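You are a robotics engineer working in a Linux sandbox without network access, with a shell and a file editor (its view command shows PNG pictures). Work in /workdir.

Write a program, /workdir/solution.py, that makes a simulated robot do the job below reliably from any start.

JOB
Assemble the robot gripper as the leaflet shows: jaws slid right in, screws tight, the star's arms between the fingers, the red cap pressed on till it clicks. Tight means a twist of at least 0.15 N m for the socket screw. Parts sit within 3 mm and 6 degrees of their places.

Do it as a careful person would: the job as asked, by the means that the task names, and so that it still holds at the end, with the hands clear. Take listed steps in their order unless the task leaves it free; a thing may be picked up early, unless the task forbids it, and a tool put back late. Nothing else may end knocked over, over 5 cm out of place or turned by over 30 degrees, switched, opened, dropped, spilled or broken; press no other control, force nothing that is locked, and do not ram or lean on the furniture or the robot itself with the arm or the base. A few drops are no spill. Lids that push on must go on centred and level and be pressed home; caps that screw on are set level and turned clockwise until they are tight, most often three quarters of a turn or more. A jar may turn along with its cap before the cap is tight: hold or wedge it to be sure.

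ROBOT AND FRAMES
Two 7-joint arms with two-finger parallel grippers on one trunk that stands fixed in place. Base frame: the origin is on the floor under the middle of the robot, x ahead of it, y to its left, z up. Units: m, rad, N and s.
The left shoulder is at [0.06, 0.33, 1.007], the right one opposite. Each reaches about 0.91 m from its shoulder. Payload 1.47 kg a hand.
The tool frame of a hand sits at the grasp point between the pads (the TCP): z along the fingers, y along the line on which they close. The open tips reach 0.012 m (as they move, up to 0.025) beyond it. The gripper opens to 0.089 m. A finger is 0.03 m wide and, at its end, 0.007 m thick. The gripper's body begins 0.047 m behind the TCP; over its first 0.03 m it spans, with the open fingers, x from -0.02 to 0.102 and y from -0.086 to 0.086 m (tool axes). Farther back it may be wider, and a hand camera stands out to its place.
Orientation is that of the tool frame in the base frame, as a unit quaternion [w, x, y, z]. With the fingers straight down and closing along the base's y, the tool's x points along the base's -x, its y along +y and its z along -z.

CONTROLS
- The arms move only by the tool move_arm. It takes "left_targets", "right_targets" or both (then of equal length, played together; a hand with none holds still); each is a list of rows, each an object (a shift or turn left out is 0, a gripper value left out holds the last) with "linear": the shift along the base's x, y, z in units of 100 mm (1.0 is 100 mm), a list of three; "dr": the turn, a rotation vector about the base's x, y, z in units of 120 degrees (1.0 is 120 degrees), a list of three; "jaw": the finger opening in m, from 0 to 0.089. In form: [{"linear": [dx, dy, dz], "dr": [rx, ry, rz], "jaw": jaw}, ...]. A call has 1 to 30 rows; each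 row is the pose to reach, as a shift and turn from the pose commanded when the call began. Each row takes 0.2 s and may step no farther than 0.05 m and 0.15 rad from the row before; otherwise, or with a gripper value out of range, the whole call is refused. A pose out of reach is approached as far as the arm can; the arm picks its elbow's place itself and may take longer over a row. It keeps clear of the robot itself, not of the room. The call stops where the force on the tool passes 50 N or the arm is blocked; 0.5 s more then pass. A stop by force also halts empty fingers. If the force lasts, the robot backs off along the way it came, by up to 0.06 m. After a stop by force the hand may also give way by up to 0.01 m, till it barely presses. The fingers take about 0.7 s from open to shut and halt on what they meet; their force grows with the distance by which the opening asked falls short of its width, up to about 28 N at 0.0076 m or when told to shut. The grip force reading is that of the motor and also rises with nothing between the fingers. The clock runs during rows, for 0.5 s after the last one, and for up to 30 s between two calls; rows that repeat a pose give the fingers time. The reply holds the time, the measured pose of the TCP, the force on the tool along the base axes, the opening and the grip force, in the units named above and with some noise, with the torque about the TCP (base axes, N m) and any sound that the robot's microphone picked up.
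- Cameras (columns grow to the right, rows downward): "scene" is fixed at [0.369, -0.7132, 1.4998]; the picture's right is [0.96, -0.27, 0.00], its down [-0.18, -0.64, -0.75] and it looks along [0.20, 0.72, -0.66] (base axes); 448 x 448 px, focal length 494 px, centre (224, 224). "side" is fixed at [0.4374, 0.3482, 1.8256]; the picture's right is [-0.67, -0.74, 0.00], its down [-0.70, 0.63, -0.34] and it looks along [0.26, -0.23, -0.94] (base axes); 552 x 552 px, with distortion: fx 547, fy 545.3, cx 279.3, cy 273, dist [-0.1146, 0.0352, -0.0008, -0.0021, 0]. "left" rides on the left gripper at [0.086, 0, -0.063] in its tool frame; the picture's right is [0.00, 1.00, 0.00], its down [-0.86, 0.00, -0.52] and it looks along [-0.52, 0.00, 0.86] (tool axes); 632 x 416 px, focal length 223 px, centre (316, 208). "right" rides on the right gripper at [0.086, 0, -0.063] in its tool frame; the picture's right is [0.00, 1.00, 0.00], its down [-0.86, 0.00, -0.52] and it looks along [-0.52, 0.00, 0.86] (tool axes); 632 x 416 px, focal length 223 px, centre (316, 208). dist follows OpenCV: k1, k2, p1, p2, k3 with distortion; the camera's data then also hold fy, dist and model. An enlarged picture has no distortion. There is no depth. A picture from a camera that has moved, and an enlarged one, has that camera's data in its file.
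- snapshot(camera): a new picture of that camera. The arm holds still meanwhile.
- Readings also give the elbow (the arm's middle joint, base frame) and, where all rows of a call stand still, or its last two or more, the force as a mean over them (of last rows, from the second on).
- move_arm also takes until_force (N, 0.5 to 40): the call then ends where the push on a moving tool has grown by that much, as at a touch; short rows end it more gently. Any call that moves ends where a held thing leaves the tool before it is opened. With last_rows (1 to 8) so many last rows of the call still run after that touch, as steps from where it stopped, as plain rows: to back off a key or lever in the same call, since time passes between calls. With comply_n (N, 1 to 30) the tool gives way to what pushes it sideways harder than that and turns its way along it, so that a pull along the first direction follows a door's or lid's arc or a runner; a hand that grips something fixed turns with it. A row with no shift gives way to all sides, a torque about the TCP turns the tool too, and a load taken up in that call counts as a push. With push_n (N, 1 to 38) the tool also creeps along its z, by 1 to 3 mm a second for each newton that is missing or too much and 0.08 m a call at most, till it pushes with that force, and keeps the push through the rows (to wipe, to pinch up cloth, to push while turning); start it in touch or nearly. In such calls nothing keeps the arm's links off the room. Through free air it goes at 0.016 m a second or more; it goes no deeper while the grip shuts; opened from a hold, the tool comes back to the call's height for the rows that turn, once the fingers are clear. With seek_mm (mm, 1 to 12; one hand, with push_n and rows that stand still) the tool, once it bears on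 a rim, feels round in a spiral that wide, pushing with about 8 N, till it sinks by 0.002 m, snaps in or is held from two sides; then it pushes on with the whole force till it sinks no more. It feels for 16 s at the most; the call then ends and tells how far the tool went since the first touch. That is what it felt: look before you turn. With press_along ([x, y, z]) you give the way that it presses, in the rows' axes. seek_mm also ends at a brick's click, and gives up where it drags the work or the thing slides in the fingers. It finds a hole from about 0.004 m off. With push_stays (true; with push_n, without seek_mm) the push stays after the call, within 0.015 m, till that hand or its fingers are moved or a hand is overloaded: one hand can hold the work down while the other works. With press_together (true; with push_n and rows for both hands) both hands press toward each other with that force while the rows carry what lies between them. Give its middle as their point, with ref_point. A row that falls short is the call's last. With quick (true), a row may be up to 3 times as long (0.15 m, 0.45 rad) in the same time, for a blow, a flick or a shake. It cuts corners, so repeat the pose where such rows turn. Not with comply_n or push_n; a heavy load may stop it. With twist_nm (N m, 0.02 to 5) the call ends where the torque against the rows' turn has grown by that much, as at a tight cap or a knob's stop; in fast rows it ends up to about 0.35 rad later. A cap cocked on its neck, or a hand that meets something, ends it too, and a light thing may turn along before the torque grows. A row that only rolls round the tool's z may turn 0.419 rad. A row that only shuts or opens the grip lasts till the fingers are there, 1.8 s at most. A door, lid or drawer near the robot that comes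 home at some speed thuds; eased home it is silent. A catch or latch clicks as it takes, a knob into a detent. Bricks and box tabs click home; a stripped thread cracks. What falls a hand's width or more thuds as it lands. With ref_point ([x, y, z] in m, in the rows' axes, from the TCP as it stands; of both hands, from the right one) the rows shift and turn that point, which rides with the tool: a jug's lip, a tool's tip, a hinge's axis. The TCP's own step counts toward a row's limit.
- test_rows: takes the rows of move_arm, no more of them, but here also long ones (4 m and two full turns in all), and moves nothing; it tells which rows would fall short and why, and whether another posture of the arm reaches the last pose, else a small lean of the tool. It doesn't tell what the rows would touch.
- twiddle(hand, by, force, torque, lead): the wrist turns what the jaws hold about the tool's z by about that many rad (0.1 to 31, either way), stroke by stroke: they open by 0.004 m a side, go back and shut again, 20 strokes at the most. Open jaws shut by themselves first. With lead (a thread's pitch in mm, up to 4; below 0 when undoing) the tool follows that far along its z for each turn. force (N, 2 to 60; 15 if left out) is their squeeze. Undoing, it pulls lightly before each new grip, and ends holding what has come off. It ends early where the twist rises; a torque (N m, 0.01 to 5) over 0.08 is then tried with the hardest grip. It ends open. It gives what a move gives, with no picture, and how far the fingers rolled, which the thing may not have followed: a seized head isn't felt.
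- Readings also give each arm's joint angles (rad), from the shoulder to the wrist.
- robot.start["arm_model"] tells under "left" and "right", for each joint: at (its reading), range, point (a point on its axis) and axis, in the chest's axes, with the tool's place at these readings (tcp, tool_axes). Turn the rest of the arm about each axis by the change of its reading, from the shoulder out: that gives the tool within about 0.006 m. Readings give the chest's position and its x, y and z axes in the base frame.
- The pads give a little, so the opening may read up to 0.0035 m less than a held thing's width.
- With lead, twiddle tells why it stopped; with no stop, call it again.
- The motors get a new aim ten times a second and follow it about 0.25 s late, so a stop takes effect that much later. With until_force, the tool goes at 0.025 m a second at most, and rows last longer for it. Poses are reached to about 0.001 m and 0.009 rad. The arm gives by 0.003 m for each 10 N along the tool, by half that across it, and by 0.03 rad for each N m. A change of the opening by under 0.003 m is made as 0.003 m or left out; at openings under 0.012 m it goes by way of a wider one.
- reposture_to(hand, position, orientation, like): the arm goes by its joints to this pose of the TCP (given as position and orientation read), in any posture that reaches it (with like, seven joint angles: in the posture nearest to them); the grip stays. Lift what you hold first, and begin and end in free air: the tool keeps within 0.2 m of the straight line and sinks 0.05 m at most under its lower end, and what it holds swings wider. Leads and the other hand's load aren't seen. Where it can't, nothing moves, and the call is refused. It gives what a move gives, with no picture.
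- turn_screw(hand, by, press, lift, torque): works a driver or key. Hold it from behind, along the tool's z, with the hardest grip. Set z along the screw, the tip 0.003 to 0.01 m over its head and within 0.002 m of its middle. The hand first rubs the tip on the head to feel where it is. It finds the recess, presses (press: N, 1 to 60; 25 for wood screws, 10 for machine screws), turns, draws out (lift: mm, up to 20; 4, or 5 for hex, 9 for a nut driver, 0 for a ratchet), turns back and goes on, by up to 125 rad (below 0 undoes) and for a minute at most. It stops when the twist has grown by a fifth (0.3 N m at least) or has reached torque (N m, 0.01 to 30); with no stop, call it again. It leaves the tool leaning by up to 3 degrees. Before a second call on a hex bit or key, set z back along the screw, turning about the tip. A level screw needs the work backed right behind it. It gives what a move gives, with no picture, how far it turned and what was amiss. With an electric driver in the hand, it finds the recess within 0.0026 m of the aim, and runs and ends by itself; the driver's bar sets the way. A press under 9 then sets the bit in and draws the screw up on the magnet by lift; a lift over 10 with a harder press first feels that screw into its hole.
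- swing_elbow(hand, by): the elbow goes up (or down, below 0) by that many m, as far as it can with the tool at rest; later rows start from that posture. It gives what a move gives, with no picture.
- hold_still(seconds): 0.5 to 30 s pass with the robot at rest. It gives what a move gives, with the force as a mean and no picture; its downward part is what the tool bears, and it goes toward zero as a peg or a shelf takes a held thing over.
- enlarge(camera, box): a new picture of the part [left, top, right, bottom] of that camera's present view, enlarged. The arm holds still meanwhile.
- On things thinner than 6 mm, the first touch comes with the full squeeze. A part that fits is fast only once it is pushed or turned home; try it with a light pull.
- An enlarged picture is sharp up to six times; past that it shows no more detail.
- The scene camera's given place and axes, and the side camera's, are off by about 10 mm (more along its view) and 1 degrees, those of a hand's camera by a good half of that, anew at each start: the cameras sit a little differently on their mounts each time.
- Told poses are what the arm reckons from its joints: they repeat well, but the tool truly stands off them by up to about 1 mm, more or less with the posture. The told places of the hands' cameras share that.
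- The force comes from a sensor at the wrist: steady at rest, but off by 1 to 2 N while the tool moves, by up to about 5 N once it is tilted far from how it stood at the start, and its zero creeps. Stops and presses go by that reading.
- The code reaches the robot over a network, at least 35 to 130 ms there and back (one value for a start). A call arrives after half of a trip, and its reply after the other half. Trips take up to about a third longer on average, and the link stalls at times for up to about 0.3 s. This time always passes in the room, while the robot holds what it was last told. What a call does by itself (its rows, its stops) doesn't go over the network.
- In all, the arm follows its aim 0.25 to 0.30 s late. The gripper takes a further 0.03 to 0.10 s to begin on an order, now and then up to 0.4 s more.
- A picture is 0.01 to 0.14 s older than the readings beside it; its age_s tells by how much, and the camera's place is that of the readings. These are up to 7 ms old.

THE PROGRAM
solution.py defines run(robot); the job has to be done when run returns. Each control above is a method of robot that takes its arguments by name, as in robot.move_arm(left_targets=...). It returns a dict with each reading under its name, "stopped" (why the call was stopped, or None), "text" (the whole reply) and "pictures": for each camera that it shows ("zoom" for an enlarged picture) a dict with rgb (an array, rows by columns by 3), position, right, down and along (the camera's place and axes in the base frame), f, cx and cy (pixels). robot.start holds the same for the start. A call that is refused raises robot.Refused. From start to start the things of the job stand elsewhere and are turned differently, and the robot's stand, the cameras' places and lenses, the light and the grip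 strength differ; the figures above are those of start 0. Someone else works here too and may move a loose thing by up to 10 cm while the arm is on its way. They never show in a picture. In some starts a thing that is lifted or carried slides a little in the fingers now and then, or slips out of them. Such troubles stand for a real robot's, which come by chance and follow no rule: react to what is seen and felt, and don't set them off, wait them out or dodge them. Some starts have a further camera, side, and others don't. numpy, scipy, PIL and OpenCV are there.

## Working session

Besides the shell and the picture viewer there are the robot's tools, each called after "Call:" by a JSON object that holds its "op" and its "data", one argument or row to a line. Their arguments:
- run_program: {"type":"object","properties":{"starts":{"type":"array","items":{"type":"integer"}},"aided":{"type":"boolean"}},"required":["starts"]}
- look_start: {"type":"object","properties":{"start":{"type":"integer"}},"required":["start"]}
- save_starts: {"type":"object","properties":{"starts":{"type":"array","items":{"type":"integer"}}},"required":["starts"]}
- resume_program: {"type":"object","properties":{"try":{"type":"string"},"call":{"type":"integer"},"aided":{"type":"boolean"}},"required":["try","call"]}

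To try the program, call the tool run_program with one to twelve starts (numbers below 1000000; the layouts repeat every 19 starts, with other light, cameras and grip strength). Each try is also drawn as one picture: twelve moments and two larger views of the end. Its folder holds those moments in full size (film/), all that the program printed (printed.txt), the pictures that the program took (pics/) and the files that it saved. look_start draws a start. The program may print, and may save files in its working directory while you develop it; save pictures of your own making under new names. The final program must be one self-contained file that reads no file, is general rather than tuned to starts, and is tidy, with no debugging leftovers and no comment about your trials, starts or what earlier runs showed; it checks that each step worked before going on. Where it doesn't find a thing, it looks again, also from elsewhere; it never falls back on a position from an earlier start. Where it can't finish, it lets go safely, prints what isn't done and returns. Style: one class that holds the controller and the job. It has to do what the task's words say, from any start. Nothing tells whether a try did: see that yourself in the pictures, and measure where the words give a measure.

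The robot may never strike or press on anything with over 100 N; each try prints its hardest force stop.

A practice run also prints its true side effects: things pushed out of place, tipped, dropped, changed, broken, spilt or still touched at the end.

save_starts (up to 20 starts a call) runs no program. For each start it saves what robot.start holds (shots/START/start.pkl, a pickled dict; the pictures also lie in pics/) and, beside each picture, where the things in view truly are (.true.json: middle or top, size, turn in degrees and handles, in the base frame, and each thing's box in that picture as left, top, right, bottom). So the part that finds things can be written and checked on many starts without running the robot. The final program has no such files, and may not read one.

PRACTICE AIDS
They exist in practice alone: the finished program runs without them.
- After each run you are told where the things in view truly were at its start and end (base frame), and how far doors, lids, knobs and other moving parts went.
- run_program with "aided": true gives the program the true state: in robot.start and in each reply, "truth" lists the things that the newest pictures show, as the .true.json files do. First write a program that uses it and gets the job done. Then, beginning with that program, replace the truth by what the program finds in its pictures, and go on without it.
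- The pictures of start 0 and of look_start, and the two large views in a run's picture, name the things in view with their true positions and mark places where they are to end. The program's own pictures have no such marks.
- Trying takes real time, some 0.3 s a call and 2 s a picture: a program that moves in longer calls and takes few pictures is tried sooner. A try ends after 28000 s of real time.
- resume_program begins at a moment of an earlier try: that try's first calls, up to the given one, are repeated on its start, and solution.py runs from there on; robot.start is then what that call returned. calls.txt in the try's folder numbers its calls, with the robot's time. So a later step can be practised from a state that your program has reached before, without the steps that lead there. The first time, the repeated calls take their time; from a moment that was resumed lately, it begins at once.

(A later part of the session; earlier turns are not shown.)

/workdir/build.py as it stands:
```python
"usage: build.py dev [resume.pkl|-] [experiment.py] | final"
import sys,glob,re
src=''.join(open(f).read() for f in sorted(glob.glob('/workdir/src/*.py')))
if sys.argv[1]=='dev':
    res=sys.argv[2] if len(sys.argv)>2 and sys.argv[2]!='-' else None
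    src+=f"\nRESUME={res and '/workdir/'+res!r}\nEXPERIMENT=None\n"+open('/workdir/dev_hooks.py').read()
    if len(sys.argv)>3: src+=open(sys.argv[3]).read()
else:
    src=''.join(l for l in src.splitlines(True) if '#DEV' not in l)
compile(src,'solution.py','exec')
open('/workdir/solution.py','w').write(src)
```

```bash
cd /workdir && cat src/g_handle.py; cat dev_hooks.py; python3 build.py dev
```

```text
    # ------------------------------------------------------------ measuring things

    def look_at(self, arm, shape, place, margin=0.01):
        return self.look(arm, carry(place, grid(*zip(shape.low - margin, shape.high + margin))))

    def viewpoint(self, arm, point, yaw, aside):
        """A handy pose over the skyline, near the given yaw, from which the camera looks down on a point."""
        choices = []
        for turn in np.arange(-6, 6) * 30 * DEG:
            tool = self.aloft(arm, tool_pose(point, yaw + turn))
            for _ in range(3):
                camera = tool @ arm.mount
                ray = camera[:3, :3] @ (aside, -0.45, 1)
                miss = point - camera[:3, 3] - ray * (point[2] - camera[2, 3]) / min(ray[2], -0.3)
                tool = self.aloft(arm, tool_pose(tool[:3, 3] + miss * (1, 1, 0), yaw + turn))
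            room = clearance(self.clutter, carry(tool, hand_corners(20)), 0.04).min()
            choices.append((self.strain(arm, tool) + 0.3 * abs(turn) + 8 * (1 + tool[2, 2]) - 100 * room, tool))
        return min(choices, key=lambda choice: choice[0])[1]

    def measure(self, arm, shape, place, yaw, others):
        """Looks closely at a loose thing from two sides. Gives its pose and the match."""
        middle, views = carry(place, shape.middle), []
        for aside in (-0.3, 0.3):
            self.travel(arm, self.viewpoint(arm, middle, yaw, aside))
            yaw = lean_and_yaw(arm.tool)[1]
            views.append(self.look_at(arm, shape, place, 0.012))
        coarse = [shrunk(view, 260 / view.f) for view in views]
        turns = [nudged(each, turn=UP * angle * DEG, pivot=middle) for angle in (-8, 0, 8)
                 for each in spun(place, 2, middle)]
        starts = [best_match(coarse, shape, turns, square(7.5 * MM, 1.5 * MM) + UP * height * MM)[1]
                  for height in (0, -3.5, 3.5)]
        first = place #DEV
        place, match = best_of(fit_place(views, shape, each, (2, 2, 3, 0, 0, 4), (1.5, 0.7, 0.3), others)
                               for each in (*starts, place))
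        leaning, better = fit_place(views, shape, place, (2, 2, 3, 8, 8, 4), (2, 1, 0.5, 0.3), others, pose(middle))
        self.note("  inspect", [k for k, m in self.models.items() if m is shape][0], (place - first)[:3, 3] / MM, match, better, norm(turn_between(place, leaning)) / DEG) #DEV
        self.show(views, shape, place) #DEV
        return (leaning, better) if match < 0.5 and better > match + 0.1 else (place, match)

    def inspect(self, arm, thing, yaw):
        """Measures a loose thing before it is taken. Fails if it isn't where it was."""
        place, match = self.measure(arm, thing.shape, thing.place, yaw, self.scene(thing))
        if match < 0.3:
            raise RuntimeError(f"the {thing.kind} is not where it was")
        thing.place = place
        sunk = self.bench - carry(place, thing.shape.hull)[:, 2].min()
        if abs(sunk) < 2.2 * MM and thing.kind not in ("screw", "key"):
            thing.place = raised(place, sunk)
            self.shift_frame(arm, UP * sunk)

    def measure_grip(self, arm):
        """Measures how the held thing sits in the fingers; it may have slid or swung between them."""
        shape, expected = arm.held.shape, arm.tool @ arm.grip
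        if arm.held.kind == "key":
            self.measure_key(arm, self.look(arm, carry(expected, square(0.018, 0.018))))
            return
        view = self.look_at(arm, shape, expected)
        pads, others = arm.tool @ pose(UP * (tip_reach(arm.opening) - 4 * MM)), self.scene(arm.held)
        place, match = fit_place([view], shape, expected, (0.5, 0.4, 0.25, 0.7, 2, 0.7), (1, 0.5, 0.25), others, pads)
        first = match #DEV
        if match < 0.6:
            coarse = shrunk(view, 200 / view.f)
            slides = grid(np.arange(-12, 12.1, 0.8), [0], np.arange(-8, 20, 0.8)) * MM @ arm.tool[:3, :3].T
            starts = [best_match([coarse], shape, [pads @ mm(ry=pitch) @ inv(pads) @ expected], slides)
                      for pitch in (0, -6, 6, -12, 12, -20, 20, -30, 30)]
            for _, start in starts[:1] + sorted(starts[1:], key=lambda each: -each[0])[:2]:
                slid, better = fit_place([view], shape, start, (2, 0.4, 2, 0.7, 3, 0.7), (1, 0.5, 0.25), others, pads)
                if better > match + 0.08:
                    place, match = slid, better
        self.note("  grip", self.apart(pads, expected, place), first, match, arm.opening) #DEV
        self.show([view], shape, place) #DEV
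        if match < 0.25:
            raise RuntimeError(f"the {arm.held.kind} sits askew in the fingers")
        arm.grip = inv(arm.tool) @ place

    def take_bearings(self, arm):
        """A view of the assembly, by which the hand's place is set right."""
        view = self.look(arm, carry(self.body.place, np.array([(x, y, z) for x, y in arc(0.064, 0, 360)
                                                                for z in (0.07, 0.125)] + [UP * 0.16])))
        place, match = fit_place([view], self.body.shape, self.body.place, (1.5, 1.5, 1.5, 0, 0, 0),
                                 (1.5, 0.7, 0.3, 0.2), self.scene(self.body))
        self.note("  bearings", (self.body.place - place)[:3, 3] / MM, match, arm.base_error / MM) #DEV
        if match > 0.35:
            self.shift_frame(arm, (self.body.place - place)[:3, 3], [view])
        return view

    def locate(self, views, thing, wide=False):
        """Measures a fitted thing, which has some play on its seat. Gives the match."""
        others = self.scene(thing, *[arm.held for arm in self.arms.values()])
        starts = [thing.place]
        if wide:
            starts += [thing.place @ stray for stray in STRAYS.get(thing.kind, ())]
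        fits = [fit_place(views, thing.shape, start, PLAY[thing.kind], (1.5, 0.7, 0.3), others, start)
                for start in starts]
        place, match = max(fits, key=lambda result: result[1] + 0.08 * (result is fits[0]))
        self.note("  locate", thing.kind, self.apart(thing.place, thing.place, place), match, self.truth(thing.kind, place)) #DEV
        self.show(views, thing.shape, place, others) #DEV
        if match > 0.35:
            self.displace(thing, place @ inv(thing.place))
        return match

    def displace(self, thing, motion):
        """Notes that a thing has moved, and with it all that sits on it."""
        thing.place = rigid(motion @ thing.place)
        for other in self.things:
            if other.seat and other.seat.host is thing and other.kind != "cover":
                self.displace(other, motion)

    # ------------------------------------------------------------ handling things

    def take(self, thing, plan):
        """Closes the fingers on a thing, after a last look from just above it."""
        arm, grasp = plan.arm, plan.grasp
        back = pose(-UP * (grasp.depth + 0.01))
        self.set_opening(arm, grasp.width + 2 * plan.gap)
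        self.travel(arm, plan.start @ grasp.tool @ back)
        view = self.look_at(arm, thing.shape, thing.place)
        start, match = fit_place([view], thing.shape, plan.start, (0.4, 0.4, 0.4, 0, 0, 1), (1, 0.5, 0.25),
                                 self.scene(thing))
        self.note("  before", self.apart(arm.tool, plan.start, start), match) #DEV
        self.show([view], thing.shape, start) #DEV
        if match < 0.33:
            raise RuntimeError(f"the {thing.kind} is not where it was")
        tool = start @ grasp.tool
        self.go(arm, tool @ back, tool, step=0.005, until_force=5)
        self.set_opening(arm, 0)
        self.note("  closed", arm.opening, grasp.width, arm.force, self.apart(arm.tool, tool, arm.tool)) #DEV
        if not -4.5 * MM < arm.opening - grasp.width < 2 * MM:
            self.set_opening(arm, grasp.width + 2 * plan.gap)
            raise RuntimeError(f"the fingers did not close on the {thing.kind}")
        thing.place = start @ plan.likeness
        arm.held, arm.grip = thing, inv(arm.tool) @ thing.place

    def lift(self, arm):
        self.go(arm, raised(self.aim(arm), 0.02), step=0.007)
        self.go(arm, raised(self.aim(arm), 0.03), step=0.015)

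    def let_go(self, arm):
        """Opens the fingers a little and takes them up and off the thing."""
        thing = arm.held
        thing.place, arm.held = arm.tool @ arm.grip, None
        self.set_opening(arm, arm.opening + 5 * MM)
        rise = carry(thing.place, thing.shape.hull)[:, 2].max() + 0.012 - carry(arm.tool, hand_corners(20))[:, 2].min()
        clear = raised(self.aim(arm), rise)
        self.arrive(arm, clear, self.aloft(arm, clear), step=0.012)

    def shifted_to(self, arm, point):
        """The aim that takes the held thing's foot to a point by a shift alone, which leaves its lean as measured."""
        return pose(point - (arm.tool @ arm.grip - arm.tool + self.aim(arm))[:3, 3]) @ self.aim(arm)

    def set_down(self, arm, place):
        """Lowers the held thing to a place till it touches, and lets go."""
        self.travel(arm, raised(place, 0.04) @ inv(arm.grip))
        with contextlib.suppress(RuntimeError):
            self.measure_grip(arm)
        tool = place @ inv(arm.grip)
        self.go(arm, raised(tool, 0.025))
        self.move(arm, raised(tool, -1.5 * MM), step=1.5 * MM, until_force=3)
        self.let_go(arm)

    @staticmethod
    def release_place(seat):
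        """Where a part is let go: on its seat, but for the sleeve, which the fingers can't follow into the bore."""
        return raised(seat.host.place @ seat.offset, {"sleeve": SLEEVE_FALL, "jaw": 0.5 * MM}.get(seat.kind, 0))

    def insert(self, arm, seat):
        """Slides the held part onto its seat. Where it catches, it backs off, measures and tries a little aside."""
        depth = seat.depth - SLEEVE_FALL * (seat.kind == "sleeve")
        way = -np.eye(3)[0 if seat.kind == "jaw" else 2]

        def place_at(short):
            return self.release_place(seat) @ pose(-way * short)

        def is_in():
            return norm((arm.tool @ arm.grip - place_at(0))[:3, 3]) < np.clip(0.4 * depth, 4.5 * MM, 6 * MM)

        self.travel(arm, place_at(depth + HOVER) @ inv(arm.grip))
        for aside in np.array([(0, 0), (0, 0), (1, 0), (-1, 0), (0, 1), (0, -1)]) * 0.9 * MM:
            self.measure_grip(arm)
            view = self.take_bearings(arm) if seat.host.fitted else self.look_at(arm, seat.host.shape, seat.host.place)
            if seat.host is not self.body:
                self.locate([view], seat.host)
            aside = aside[0] * (UP if seat.kind == "jaw" else arm.tool[:3, 0]) + aside[1] * arm.tool[:3, 1]
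            self.arrive(arm, place_at(depth + 0.004) @ inv(arm.grip))
            steps = np.r_[np.arange(depth + 0.002, depth - 0.004, -1.2 * MM), np.arange(depth - 0.004, 0.002, -2.5 * MM),
                          1 * MM, 0, 0 if seat.kind == "sleeve" else -1.2 * MM]
            free = arm.force #DEV
            self.play(arm, [self.shifted_to(arm, place_at(short)[:3, 3] + aside * short / depth) for short in steps],
                      until_force=7)
            self.note("  insert", bool(self.reply["stopped"]), self.apart(place_at(0), place_at(0), arm.tool @ arm.grip), arm.force - free, self.sounds()) #DEV
            if not is_in() and seat.kind != "key":
                with contextlib.suppress(RuntimeError):
                    self.measure_grip(arm)
            if is_in():
                return
            self.arrive(arm, self.shifted_to(arm, place_at(depth + 0.008)[:3, 3]), step=0.006)
        raise RuntimeError(f"the {seat.kind} does not go in")


import pickle, time, traceback, os, resource
np.set_printoptions(precision=3, suppress=True, linewidth=220)
KIND={'bronze guide sleeve':'sleeve','piston':'piston','blue chip cover':'cover','black base jaw':'jaw','dowel pin':'dowel','aluminium finger':'finger','brass pusher star':'star','socket screw':'screw','tee handle hex key':'key','red retaining cap':'cap'}
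class Proxy:
    def __init__(s, robot): s.r, s.n, s.start, s.Refused, s.truth, s.log = robot, 0, robot.start, robot.Refused, robot.start.get('truth'), open('replies.txt', 'w')
    def __getattr__(s, name):
        def call(**kw):
            s.n += 1; out = getattr(s.r, name)(**kw); s.truth = out.get('truth') or s.truth
            if name not in ('enlarge', 'snapshot'): print('##', s.n, name, {k: (len(v) if k.endswith('targets') else v) for k, v in kw.items()}, out['text'].replace('\n', ' | '), file=s.log, flush=True)
            return out
        return call
class Dev(GripperAssembly):
    shots = 0
    def note(s, *a):
        def f(x):
            if isinstance(x, (float, np.floating)): return f'{x:.4f}' if abs(x) < 0.1 else f'{x:.2f}'
            if isinstance(x, np.ndarray): return '[' + ' '.join(f'{v:.3f}' if abs(x).max() < 1.2 and x.size == 3 and x[2] > 0.7 else f'{v:.2f}' if abs(x).max() < 1 else f'{v:.1f}' for v in x.ravel()) + ']'
            return str(x)
        with open('out.txt', 'a') as o: print(f"{s.reply['clock']:.0f}s #{s.robot.n}", *map(f, a), file=o)
    def apart(s, axes, a, b): return np.r_[(b - a)[:3, 3] @ axes[:3, :3] / MM, turn_between(a, b) @ axes[:3, :3] / DEG]
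    def sounds(s): return [l for l in s.reply['text'].split('\n') if 'sound' in l.lower() or 'hear' in l.lower()] or ''
    def truth(s, kind, place):
        c = [t for t in s.robot.truth or [] if KIND.get(t['name']) == kind]
        if not c: return ''
        t = min(c, key=lambda t: norm(t['centre'] - place[:3, 3])); return f"truth {t['centre']} yaw {t['yaw']} tilt {t['tilt']} {t['foot_top_z']}"
    def show(s, views, shape, place, screens=()):
        for view in views:
            im = (255 * (view.rgb / 255.) ** 0.7).astype(np.uint8)
            for u, v in pixels(view, carry(inv(view.camera) @ place, visible_edges(view, shape, place, screens)[0])): cv2.circle(im, (int(u * 16), int(v * 16)), 18, (255, 0, 255), -1, cv2.LINE_AA, 4)
            s.shots += 1; name = f'o{s.robot.n:04d}_{s.shots % 10}'; cv2.putText(im, name, (3, 16), 0, 0.6, (255, 255, 0), 2); cv2.imwrite(name + '.jpg', im[..., ::-1])
            kind = [k for k, m in s.models.items() if m is shape]
            with open('views.pkl', 'ab') as o: pickle.dump(dict(n=s.robot.n, kind=kind, place=place, png=cv2.imencode('.jpg', view.rgb, [cv2.IMWRITE_JPEG_QUALITY, 97, cv2.IMWRITE_JPEG_SAMPLING_FACTOR, cv2.IMWRITE_JPEG_SAMPLING_FACTOR_444])[1], camera=view.camera, f=view.f, centre=view.centre, tool=getattr(view, 'tool', None), opening=getattr(view, 'opening', 0), things=[(t.kind, t.place, t.fitted) for t in s.things]), o)
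    def peek(s, arm, screw):
        if not s.robot.truth: return ''
        s.robot.enlarge(camera=arm.name, box=[216, 60, 416, 300]); return s.truth('screw', screw.place) + s.truth('jaw', screw.place)
    def checkpoint(s, tag):
        s.note('CHECK', tag, time.strftime('%H:%M:%S'), 'cpu', int(time.process_time()), 'MB', resource.getrusage(0).ru_maxrss // 1000)
        for t in s.things: t.shape = None
        pickle.dump(dict(new=1, flags=(s.stock_known, s.reviewed), things=s.things, misses=[], surveys=s.surveys, clutter=s.clutter, working=s.working, survey=Record(bare=s.survey.bare, corner=s.survey.corner),
                         arms={h: dict(mount=a.mount, mount_error=a.mount_error, base_error=a.base_error, bias=a.bias, grip=a.grip, held=a.held, sent=a.sent) for h, a in s.arms.items()}, start={k: v for k, v in s.first.items() if k in ('arm_model', 'chest position')} | {'pictures': {h: {**s.first['pictures'][h], 'rgb': np.broadcast_to(np.uint8(0), s.first['pictures'][h]['rgb'].shape).shape} for h in HANDS}}), open(f'state_{s.robot.n}.pkl', 'wb'))
        for t in s.things: t.shape = s.models[t.kind]
def make(robot):
    p = Proxy(robot); st = None
    if RESUME:
        st = pickle.load(open(RESUME, 'rb')); [q.update(rgb=np.zeros(q['rgb'], np.uint8)) for q in st['start']['pictures'].values() if isinstance(q['rgb'], tuple)]; p.n = int(RESUME.split('_')[-1][:-4])
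        p.start = {**p.hold_still(seconds=0.5), **st['start']}
    j = Dev(p); j.first = p.start
    if st:
        if 'new' in st:
            j.things, j.misses, j.surveys = st['things'], st['misses'], st['surveys']; j.stock_known, j.reviewed = st.get('flags', (True, False))
            for t in j.things: t.shape = j.models[t.kind]
            for h, a in j.arms.items(): vars(a).update({'mount': mm(86, 0, -63) @ mm(ry=-31.11) @ mm(rz=90), **st['arms'][h]})
        else:
            for t in st['things']: vars(j.add(t['kind'], t['place'])).update(t)
            for h, a in j.arms.items(): a.mount_error, a.base_error, a.bias, a.grip, held = st['arms'][h]
        j.body = j.things[0]; j.bench = j.body.place[2, 3]; j.clutter, j.working, j.survey = st['clutter'], st['working'], st['survey']
        j.read(p.start)
    return j
def run(robot):
    j = make(robot)
    try: (EXPERIMENT or Dev.work)(j)
    except Exception: j.note(traceback.format_exc()[-1500:]); print('FAILED')
```

Call:
{"op": "run_program", "data": {
  "starts": [3,4,6,11,12,14]
}}

```text
start 3: the program ran to its end; ended at 1223 s after 547 calls; force stops 0; side effects: none; picture: runs/023_start3/film.png
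truly, at the start (base frame, m): bronze guide sleeve middle [0.394, 0.439, 0.752], turned -46.0 degrees; piston middle [0.675, 0.042, 0.796], turned 99.0 degrees; blue chip cover middle [0.356, 0.081, 0.748], turned 110.0 degrees; black base jaw middle [0.369, 0.156, 0.755], turned -156.0 degrees; dowel pin middle [0.389, -0.339, 0.745], turned 2.0 degrees; aluminium finger middle [0.618, 0.148, 0.771], turned -164.0 degrees; black base jaw middle [0.395, 0.223, 0.755], turned 118.0 degrees; dowel pin middle [0.529, -0.265, 0.751], turned -93.0 degrees; aluminium finger middle [0.593, 0.256, 0.771], turned 141.0 degrees; black base jaw middle [0.37, 0.306, 0.755], turned -119.0 degrees; dowel pin middle [0.375, 0.02, 0.751], turned -103.0 degrees; aluminium finger middle [0.484, 0.336, 0.771], turned -132.0 degrees; brass pusher star middle [0.49, -0.358, 0.747], turned -94.0 degrees; socket screw middle [0.415, -0.205, 0.758], turned -90.0 degrees; socket screw middle [0.415, -0.245, 0.758], turned -90.0 degrees; socket screw middle [0.415, -0.285, 0.758], turned -90.0 degrees
truly, at the end (base frame, m): bronze guide sleeve middle [0.51, -0.001, 0.792], turned -70.0 degrees; piston middle [0.51, 0.0, 0.835], turned 131.0 degrees; blue chip cover middle [0.51, 0.0, 0.832], turned 6.0 degrees; black base jaw middle [0.491, -0.033, 0.821], turned -120.0 degrees; dowel pin middle [0.389, -0.339, 0.745], turned 2.0 degrees; aluminium finger middle [0.618, 0.148, 0.771], turned -164.0 degrees; black base jaw middle [0.549, 0.0, 0.821], turned 0.0 degrees; dowel pin middle [0.564, -0.001, 0.836], turned -132.0 degrees; aluminium finger middle [0.593, 0.256, 0.771], turned 141.0 degrees; black base jaw middle [0.491, 0.033, 0.821], turned 120.0 degrees; dowel pin middle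 [0.484, -0.046, 0.836], turned -179.0 degrees; aluminium finger middle [0.484, 0.336, 0.771], turned -132.0 degrees; brass pusher star middle [0.49, -0.358, 0.747], turned -94.0 degrees; socket screw middle [0.415, -0.205, 0.758], turned -90.0 degrees; socket screw middle [0.415, -0.245, 0.758], turned -90.0 degrees; socket screw middle [0.415, -0.285, 0.758], turned -90.0 degrees
Setback: the right arm was stopped: stopped in row 4 (right hand): the force on the tool changed by as much as was asked; the commanded pose now lies on the row's line, as far along as the tool got
Setback: no dowel is in sight and within reach
Setback: the right arm was stopped: stopped in row 4 (right hand): the force on the tool changed by as much as was asked; the commanded pose now lies on the row's line, as far along as the tool got
Setback: the right arm was stopped: stopped in row 4 (right hand): the force on the tool changed by as much as was asked; the commanded pose now lies on the row's line, as far along as the tool got
Setback: no dowel is in sight and within reach
Setback: the right arm was stopped: stopped in row 4 (right hand): the force on the tool changed by as much as was asked; the commanded pose now lies on the row's line, as far along as the tool got
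Not done: put the dowel in place, put the finger in place, put the screw in place, tighten the screws, put the star in place, put the cap in place, check the assembly

start 4: the program ran to its end; ended at 682 s after 318 calls; force stops 0; side effects: gripper screw is still touched; picture: runs/023_start4/film.png
truly, at the start (base frame, m): bronze guide sleeve middle [0.757, 0.412, 0.752], turned -26.0 degrees; piston middle [0.831, 0.175, 0.796], turned -164.0 degrees; blue chip cover middle [0.565, 0.072, 0.748], turned 90.0 degrees; black base jaw middle [0.615, 0.221, 0.755], turned -30.0 degrees; dowel pin middle [0.736, -0.34, 0.751], turned -102.0 degrees; aluminium finger middle [0.73, 0.183, 0.771], turned 121.0 degrees; black base jaw middle [0.552, 0.295, 0.755], turned 107.0 degrees; dowel pin middle [0.739, -0.171, 0.751], turned -67.0 degrees; aluminium finger middle [0.773, 0.312, 0.771], turned -162.0 degrees; black base jaw middle [0.57, 0.415, 0.755], turned -126.0 degrees; dowel pin middle [0.492, 0.089, 0.751], turned 72.0 degrees; aluminium finger middle [0.718, 0.301, 0.771], turned -105.0 degrees; brass pusher star middle [0.714, -0.322, 0.747], turned -56.0 degrees; socket screw middle [0.615, -0.155, 0.758], turned -90.0 degrees; socket screw middle [0.615, -0.195, 0.758], turned -90.0 degrees; socket screw middle [0.615, -0.235, 0.758], turned -90.0 degrees
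truly, at the end (base frame, m): bronze guide sleeve middle [0.71, 0.05, 0.792], turned -157.0 degrees; piston middle [0.711, 0.049, 0.835], turned 142.0 degrees; blue chip cover middle [0.711, 0.049, 0.832], turned -139.0 degrees; black base jaw middle [0.691, 0.016, 0.821], turned -120.0 degrees; dowel pin middle [0.684, 0.004, 0.836], turned -19.0 degrees; aluminium finger middle [0.689, 0.012, 0.868], turned -120.0 degrees; black base jaw middle [0.749, 0.05, 0.821], turned 0.0 degrees; dowel pin middle [0.764, 0.05, 0.836], turned -5.0 degrees; aluminium finger middle [0.689, 0.087, 0.868], turned 120.0 degrees; black base jaw middle [0.691, 0.083, 0.821], turned 120.0 degrees; dowel pin middle [0.684, 0.095, 0.836], turned 87.0 degrees; aluminium finger middle [0.756, 0.05, 0.868], turned 0.0 degrees; brass pusher star middle [0.714, -0.322, 0.747], turned -56.0 degrees; socket screw middle [0.576, -0.155, 0.787], turned -142.0 degrees; socket screw middle [0.615, -0.195, 0.758], turned -90.0 degrees; socket screw middle [0.615, -0.235, 0.758], turned -90.0 degrees
FAILED

start 6: the program ran to its end; ended at 1566 s after 740 calls; force stops 0; side effects: none; picture: runs/023_start6/film.png
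truly, at the start (base frame, m): bronze guide sleeve middle [0.741, 0.01, 0.752], turned -46.0 degrees; piston middle [0.47, -0.053, 0.796], turned 119.0 degrees; blue chip cover middle [0.733, -0.197, 0.748], turned -40.0 degrees; black base jaw middle [0.441, 0.087, 0.755], turned -10.0 degrees; dowel pin middle [0.394, -0.09, 0.751], turned 57.0 degrees; aluminium finger middle [0.683, 0.089, 0.771], turned 15.0 degrees; black base jaw middle [0.514, 0.087, 0.755], turned 120.0 degrees; dowel pin middle [0.491, -0.116, 0.751], turned 173.0 degrees; aluminium finger middle [0.586, 0.114, 0.771], turned 136.0 degrees; black base jaw middle [0.538, 0.229, 0.755], turned -92.0 degrees; dowel pin middle [0.692, -0.507, 0.751], turned 92.0 degrees; aluminium finger middle [0.688, 0.204, 0.771], turned -108.0 degrees; brass pusher star middle [0.602, -0.475, 0.747], turned -92.0 degrees; socket screw middle [0.52, -0.262, 0.745], turned 170.0 degrees; socket screw middle [0.515, -0.345, 0.758], turned -90.0 degrees; socket screw middle [0.515, -0.385, 0.758], turned -90.0 degrees
truly, at the end (base frame, m): bronze guide sleeve middle [0.61, -0.1, 0.792], turned -102.0 degrees; piston middle [0.61, -0.1, 0.835], turned 110.0 degrees; blue chip cover middle [0.611, -0.1, 0.832], turned 41.0 degrees; black base jaw middle [0.591, -0.067, 0.821], turned 121.0 degrees; dowel pin middle [0.584, -0.146, 0.836], turned -33.0 degrees; aluminium finger middle [0.655, -0.1, 0.868], turned 0.0 degrees; black base jaw middle [0.649, -0.1, 0.821], turned 0.0 degrees; dowel pin middle [0.584, -0.055, 0.836], turned -88.0 degrees; aluminium finger middle [0.588, -0.063, 0.868], turned 121.0 degrees; black base jaw middle [0.591, -0.133, 0.821], turned -120.0 degrees; dowel pin middle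 [0.664, -0.1, 0.836], turned 122.0 degrees; aluminium finger middle [0.888, 0.269, 0.752], turned 5.0 degrees; brass pusher star middle [0.602, -0.475, 0.747], turned -92.0 degrees; socket screw middle [0.52, -0.262, 0.745], turned 170.0 degrees; socket screw middle [0.515, -0.345, 0.758], turned -90.0 degrees; socket screw middle [0.515, -0.385, 0.758], turned -90.0 degrees
Setback: the cover is not where it was
Setback: the finger slipped out of the fingers
Setback: no finger is in sight and within reach
Setback: no finger is in sight and within reach
Setback: no finger is in sight and within reach
Setback: no finger is in sight and within reach
Setback: no finger is in sight and within reach
Setback: no finger is in sight and within reach
Not done: put the finger in place, put the screw in place, tighten the screws, put the star in place, put the cap in place, check the assembly

start 11: the program ran to its end; ended at 1344 s after 622 calls; force stops 0; side effects: none; picture: runs/023_start11/film.png
truly, at the start (base frame, m): bronze guide sleeve middle [0.59, 0.179, 0.752], turned -99.0 degrees; piston middle [0.54, 0.035, 0.796], turned 142.0 degrees; blue chip cover middle [0.765, 0.163, 0.748], turned -103.0 degrees; black base jaw middle [0.596, 0.243, 0.755], turned -6.0 degrees; dowel pin middle [0.535, -0.089, 0.751], turned -134.0 degrees; aluminium finger middle [0.68, 0.247, 0.771], turned 31.0 degrees; black base jaw middle [0.492, 0.232, 0.755], turned 87.0 degrees; dowel pin middle [0.464, -0.129, 0.751], turned 62.0 degrees; aluminium finger middle [0.766, 0.272, 0.771], turned 84.0 degrees; black base jaw middle [0.527, 0.307, 0.755], turned -107.0 degrees; dowel pin middle [0.759, -0.079, 0.751], turned 153.0 degrees; aluminium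 finger middle [0.692, 0.429, 0.771], turned -101.0 degrees; brass pusher star middle [0.653, -0.29, 0.747], turned -10.0 degrees; socket screw middle [0.55, -0.135, 0.758], turned -71.0 degrees; socket screw middle [0.565, -0.195, 0.758], turned -90.0 degrees; socket screw middle [0.565, -0.235, 0.758], turned -90.0 degrees
truly, at the end (base frame, m): bronze guide sleeve middle [0.66, 0.049, 0.792], turned -112.0 degrees; piston middle [0.66, 0.049, 0.835], turned 139.0 degrees; blue chip cover middle [0.66, 0.049, 0.832], turned -140.0 degrees; black base jaw middle [0.641, 0.016, 0.821], turned -120.0 degrees; dowel pin middle [0.634, 0.095, 0.836], turned -129.0 degrees; aluminium finger middle [0.638, 0.01, 0.868], turned -120.0 degrees; black base jaw middle [0.698, 0.049, 0.821], turned 0.0 degrees; dowel pin middle [0.634, 0.003, 0.836], turned 77.0 degrees; aluminium finger middle [0.443, 0.261, 0.739], turned 180.0 degrees; black base jaw middle [0.641, 0.083, 0.821], turned 120.0 degrees; dowel pin middle [0.713, 0.049, 0.836], turned 131.0 degrees; aluminium finger middle [0.639, 0.087, 0.868], turned 120.0 degrees; brass pusher star middle [0.653, -0.29, 0.747], turned -10.0 degrees; socket screw middle [0.55, -0.135, 0.758], turned -71.0 degrees; socket screw middle [0.565, -0.195, 0.758], turned -90.0 degrees; socket screw middle [0.565, -0.235, 0.758], turned -90.0 degrees
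Setback: the finger slipped out of the fingers
Setback: the finger slipped out of the fingers
Setback: the right arm falls short of its goal
Setback: the finger is not where it was
Setback: the right arm falls short of its goal
Setback: the finger is not where it was
Setback: no finger is in sight and within reach
Not done: put the finger in place, put the screw in place, tighten the screws, put the star in place, put the cap in place, check the assembly

start 12: the program ran to its end; ended at 1141 s after 438 calls; force stops 0; side effects: none; picture: runs/023_start12/film.png
truly, at the start (base frame, m): bronze guide sleeve middle [0.743, 0.316, 0.752], turned 122.0 degrees; piston middle [0.699, 0.148, 0.796], turned -111.0 degrees; blue chip cover middle [0.721, 0.008, 0.748], turned 130.0 degrees; black base jaw middle [0.482, 0.055, 0.755], turned 3.0 degrees; dowel pin middle [0.555, 0.052, 0.751], turned -32.0 degrees; aluminium finger middle [0.623, 0.153, 0.771], turned 24.0 degrees; black base jaw middle [0.5, 0.118, 0.755], turned 147.0 degrees; dowel pin middle [0.669, -0.324, 0.751], turned -125.0 degrees; aluminium finger middle [0.645, 0.084, 0.771], turned 148.0 degrees; black base jaw middle [0.537, 0.257, 0.755], turned -85.0 degrees; dowel pin middle [0.622, -0.117, 0.763], turned -81.0 degrees; aluminium finger middle [0.615, 0.28, 0.771], turned 10.0 degrees; brass pusher star middle [0.599, -0.432, 0.747], turned -121.0 degrees; socket screw middle [0.515, -0.255, 0.758], turned -90.0 degrees; socket screw middle [0.515, -0.295, 0.758], turned -90.0 degrees; socket screw middle [0.515, -0.335, 0.758], turned -90.0 degrees
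truly, at the end (base frame, m): bronze guide sleeve middle [0.61, -0.05, 0.792], turned 94.0 degrees; piston middle [0.61, -0.051, 0.835], turned -128.0 degrees; blue chip cover middle [0.609, -0.05, 0.832], turned 131.0 degrees; black base jaw middle [0.648, -0.05, 0.821], turned -1.0 degrees; dowel pin middle [0.584, -0.097, 0.836], turned -83.0 degrees; aluminium finger middle [0.623, 0.153, 0.771], turned 24.0 degrees; black base jaw middle [0.59, -0.017, 0.821], turned 120.0 degrees; dowel pin middle [0.669, -0.324, 0.751], turned -125.0 degrees; aluminium finger middle [0.645, 0.084, 0.771], turned 148.0 degrees; black base jaw middle [0.591, -0.084, 0.821], turned -119.0 degrees; dowel pin middle [0.583, -0.005, 0.836], turned 69.0 degrees; aluminium finger middle [0.615, 0.28, 0.771], turned 10.0 degrees; brass pusher star middle [0.599, -0.432, 0.747], turned -121.0 degrees; socket screw middle [0.515, -0.255, 0.758], turned -90.0 degrees; socket screw middle [0.515, -0.295, 0.758], turned -90.0 degrees; socket screw middle [0.515, -0.335, 0.758], turned -90.0 degrees
Setback: no dowel is in sight and within reach
Setback: no dowel is in sight and within reach
Setback: no dowel is in sight and within reach
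Setback: no dowel is in sight and within reach
Setback: no dowel is in sight and within reach
Setback: no dowel is in sight and within reach
Not done: put the dowel in place, put the finger in place, put the screw in place, tighten the screws, put the star in place, put the cap in place, check the assembly

start 14: the program ran to its end; ended at 936 s after 414 calls; force stops 0; side effects: none; picture: runs/023_start14/film.png
truly, at the start (base frame, m): bronze guide sleeve middle [0.541, 0.222, 0.752], turned 73.0 degrees; piston middle [0.702, 0.216, 0.796], turned 27.0 degrees; blue chip cover middle [0.815, -0.148, 0.748], turned -43.0 degrees; black base jaw middle [0.576, 0.012, 0.755], turned 35.0 degrees; dowel pin middle [0.486, 0.034, 0.751], turned 140.0 degrees; aluminium finger middle [0.614, 0.103, 0.771], turned 19.0 degrees; black base jaw middle [0.519, 0.114, 0.755], turned 148.0 degrees; dowel pin middle [0.777, -0.28, 0.751], turned 135.0 degrees; aluminium finger middle [0.678, 0.131, 0.771], turned 115.0 degrees; black base jaw middle [0.535, 0.297, 0.755], turned -101.0 degrees; dowel pin middle [0.501, -0.362, 0.751], turned 131.0 degrees; aluminium finger middle [0.775, 0.254, 0.771], turned -102.0 degrees; brass pusher star middle [0.703, -0.495, 0.747], turned -105.0 degrees; socket screw middle [0.565, -0.305, 0.758], turned -90.0 degrees; socket screw middle [0.565, -0.345, 0.758], turned -90.0 degrees; socket screw middle [0.565, -0.385, 0.758], turned -90.0 degrees
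truly, at the end (base frame, m): bronze guide sleeve middle [0.66, -0.1, 0.792], turned 71.0 degrees; piston middle [0.661, -0.101, 0.835], turned 69.0 degrees; blue chip cover middle [0.815, -0.148, 0.748], turned -43.0 degrees; black base jaw middle [0.641, -0.067, 0.821], turned 120.0 degrees; dowel pin middle [0.486, 0.034, 0.751], turned 140.0 degrees; aluminium finger middle [0.614, 0.103, 0.771], turned 19.0 degrees; black base jaw middle [0.641, -0.134, 0.821], turned -120.0 degrees; dowel pin middle [0.777, -0.28, 0.751], turned 135.0 degrees; aluminium finger middle [0.678, 0.131, 0.771], turned 115.0 degrees; black base jaw middle [0.581, 0.266, 0.753], turned 54.0 degrees; dowel pin middle [0.501, -0.362, 0.751], turned 131.0 degrees; aluminium finger middle [0.775, 0.254, 0.771], turned -102.0 degrees; brass pusher star middle [0.703, -0.495, 0.747], turned -105.0 degrees; socket screw middle [0.565, -0.305, 0.758], turned -90.0 degrees; socket screw middle [0.565, -0.345, 0.758], turned -90.0 degrees; socket screw middle [0.565, -0.385, 0.758], turned -90.0 degrees
Setback: the jaw is not where it was
Setback: the jaw sits askew in the fingers
Setback: the jaw slipped out of the fingers
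Setback: the jaw slipped out of the fingers
Setback: the left arm was stopped: stopped in row 5 (left hand): the force on the tool changed by as much as was asked; the commanded pose now lies on the row's line, as far along as the tool got
Setback: the left arm was stopped: stopped in row 4 (left hand): the force on the tool changed by as much as was asked; the commanded pose now lies on the row's line, as far along as the tool got
Setback: the left arm was stopped: stopped in row 5 (left hand): the force on the tool changed by as much as was asked; the commanded pose now lies on the row's line, as far along as the tool got
Not done: put the jaw in place, put the cover in place, put the dowel in place, put the finger in place, put the screw in place, tighten the screws, put the star in place, put the cap in place, check the assembly
```

```bash
cd /workdir && cat tools/sum.sh tools/lg.sh; tail -22 runs/023_start4/out.txt | cut -c1-220
```

```text
for d in /workdir/runs/$1_*; do echo "== $(basename $d)"; grep -E "FIT|SETBACK|LOST|MEND|GIVING|Error|File|CHECK screw" $d/out.txt | sed 's/ FIT \([a-z]*\) .*\] 1.00/ \1/; s/ FIT \([a-z]*\) .*\]/ \1/; s/^[0-9]*s //; s/CHECK screw.*/T/' | tr '\n' ';' | cut -c1-${2:-1500}; echo; done
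awk -v a=$2 -v b=$3 '{n=substr($2,2)+0} n>=a&&n<=b' /workdir/runs/$1/out.txt | grep -vE "plan pass|CHECK|${4:-zzzz}" | sed 's/^[0-9]*s //; s/  */ /g' | cut -c1-${5:-150}
682s #317   grip [-1.5 0.1 -0.1 -0.1 -2.3 0.0] 0.67 0.67 0.0127
682s #318 Traceback (most recent call last):
  File "solution.py", line 2163, in run
    try: (EXPERIMENT or Dev.work)(j)
         ~~~~~~~~~~~~~~~~~~~~~~~~^^^
  File "solution.py", line 2064, in work
    self.advance()
    ~~~~~~~~~~~~^^
  File "solution.py", line 2085, in advance
    action()
    ~~~~~~^^
  File "solution.py", line 1950, in fit_part
    self.insert(plan.arm, plan.seat)
    ~~~~~~~~~~~^^^^^^^^^^^^^^^^^^^^^
  File "solution.py", line 1694, in insert
    self.locate([view], seat.host)
    ~~~~~~~~~~~^^^^^^^^^^^^^^^^^^^
  File "solution.py", line 1605, in locate
    fits = [fit_place(views, thing.shape, start, PLAY[thing.kind], (1.5, 0.7, 0.3), others, start)
                                                 ~~~~^^^^^^^^^^^^
KeyError: 'rack'
```

```bash
cd /workdir && grep -n "SETBACK" runs/023_start3/out.txt | cut -c1-120; awk '/FIT dowel/{n++} n>=3' runs/023_start3/out.txt | grep -v "locate\|bearings" | head -70 | cut -c1-200
```

```text
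155:543s #233 SETBACK the right arm was stopped: stopped in row 4 (right hand): the force on the tool changed by as much
190:668s #291 SETBACK no dowel is in sight and within reach 
233:811s #356 SETBACK the right arm was stopped: stopped in row 4 (right hand): the force on the tool changed by as much
276:956s #423 SETBACK the right arm was stopped: stopped in row 4 (right hand): the force on the tool changed by as much
311:1069s #480 SETBACK no dowel is in sight and within reach 
354:1217s #546 SETBACK the right arm was stopped: stopped in row 4 (right hand): the force on the tool changed by as muc
522s #225 FIT dowel [0.390 -0.329 0.745] 0.0000
533s #229   inspect dowel [0.5 -0.4 -2.5] 0.55 0.55 2.17
533s #229   plan pass 0.0050 1736 22 8.94
533s #229   plan pass 0.0025 1736 0 8.94
533s #229   plan pass 0.0040 1736 0 8.94
533s #229   plan pass 0.0020 1736 0 8.94
533s #229   plan right 8.94 0.0040 2.74 90.00 False
540s #232   before [-0.05 0.51 -0.15 0.00 0.00 -0.08] 0.43
543s #233 SETBACK the right arm was stopped: stopped in row 4 (right hand): the force on the tool changed by as much as was asked; the commanded pose now lies on the row's line, as far along as the to
608s #265 found star 1.01 1.01 [0.504 -0.359 0.741] 1.00
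608s #265 found finger 0.79 0.79 [0.621 0.148 0.740] 1.00
608s #265 found finger 0.79 0.79 [0.595 0.255 0.739] 1.00
608s #265 found finger 0.72 0.72 [0.486 0.335 0.739] 1.00
608s #265 found cap 1.00 1.00 [0.599 -0.198 0.740] 1.00
608s #265 found screw 0.64 0.64 [0.417 -0.245 0.743] 1.00
608s #265 found screw 0.62 0.62 [0.417 -0.205 0.743] 1.00
608s #265 found screw 0.61 0.61 [0.417 -0.285 0.744] 1.00
626s #270   inspect dowel [-1.5 0.1 0.8] 0.44 0.43 0.58
626s #270 found dowel 0.50 0.44 [0.391 -0.328 0.745] 0.0000
636s #275   inspect dowel [1.5 6.6 -2.8] 0.19 0.20 2.58
636s #275 found dowel 0.49 0.19 [0.843 0.472 0.741] -0.0000
643s #279   inspect dowel [-6.5 -4.3 5.8] 0.12 0.13 0.80
643s #279 found dowel 0.44 0.12 [0.825 0.449 0.745] 1.00
651s #283   inspect dowel [-2.1 -4.7 4.9] 0.44 0.44 3.90
651s #283 found dowel 0.44 0.44 [0.443 0.036 0.760] 0.0000
660s #287   inspect dowel [0.7 -0.7 -4.6] 0.20 0.33 6.54
660s #287 found dowel 0.41 0.33 [0.814 0.461 0.739] 0.0415
668s #291   inspect dowel [0.5 -0.7 -4.7] 0.37 0.42 4.45
668s #291 found dowel 0 0.37 [0.485 0.045 0.820] 1.00
668s #291 CHECK step 06:53:17 cpu 156 MB 330
668s #291   plan pass 0.0050 1736 0 inf
668s #291   plan pass 0.0025 1736 0 inf
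668s #291   plan pass 0.0040 1736 34 inf
668s #291   plan pass 0.0020 1736 34 inf
668s #291 SETBACK no dowel is in sight and within reach 
736s #323 found star 1.00 1.00 [0.504 -0.359 0.741] 1.00
736s #323 found finger 0.81 0.81 [0.594 0.255 0.740] 1.00
736s #323 found finger 0.76 0.76 [0.620 0.148 0.740] 1.00
736s #323 found finger 0.76 0.76 [0.486 0.336 0.740] 1.00
736s #323 found cap 0.95 0.95 [0.600 -0.198 0.740] 1.00
736s #323 found screw 0.67 0.67 [0.417 -0.286 0.743] 1.00
736s #323 found screw 0.65 0.65 [0.417 -0.245 0.743] 1.00
736s #323 found screw 0.65 0.65 [0.417 -0.205 0.744] 1.00
753s #327   inspect dowel [0.5 -0.2 2.9] 0.42 0.44 3.60
753s #327 found dowel 0.50 0.42 [0.444 -0.020 0.759] 0.0000
759s #331   inspect dowel [0.1 -8.1 2.4] 0.51 0.52 1.19
759s #331 found dowel 0.48 0.51 [0.444 0.002 0.758] 0.0000
767s #335   inspect dowel [-0.1 -22.0 0.3] 0.44 0.57 2.48
767s #335 found dowel 0.47 0.57 [0.391 -0.350 0.745] -0.0010
773s #339   inspect dowel [-0.5 5.4 -3.4] 0.42 0.51 5.93
773s #339 found dowel 0.46 0.42 [0.460 0.035 0.753] 0.0000
779s #343   inspect dowel [13.2 -19.4 -2.8] 0.34 0.33 0.48
779s #343 found dowel 0.39 0.34 [0.471 -0.042 0.815] 0.0000
784s #347   inspect dowel [0.9 0.2 -4.5] 0.40 0.42 5.19
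784s #347 found dowel 0 0.40 [0.485 0.046 0.820] 1.00
784s #347 CHECK step 06:55:07 cpu 181 MB 335
790s #348   plan pass 0.0050 1736 24 8.77
790s #348   plan pass 0.0025 1736 0 8.77
790s #348   plan pass 0.0040 1736 0 8.77
790s #348   plan pass 0.0020 1736 0 8.77
790s #348 FIT dowel [0.391 -0.350 0.745] -0.0010
801s #352   inspect dowel [-0.8 -0.6 -1.2] 0.60 0.62 2.33
801s #352   plan pass 0.0050 1736 22 8.94
801s #352   plan pass 0.0025 1736 0 8.94
801s #352   plan pass 0.0040 1736 0 8.94
801s #352   plan pass 0.0020 1736 0 8.94
801s #352   plan right 8.94 0.0040 2.74 90.00 False
809s #355   before [-0.07 -0.19 -0.07 0.00 0.00 -0.38] 0.43
811s #356 SETBACK the right arm was stopped: stopped in row 4 (right hand): the force on the tool changed by as much as was asked; the commanded pose now lies on the row's line, as far along as the to
878s #388 found star 1.02 1.02 [0.504 -0.359 0.741] 1.00
```

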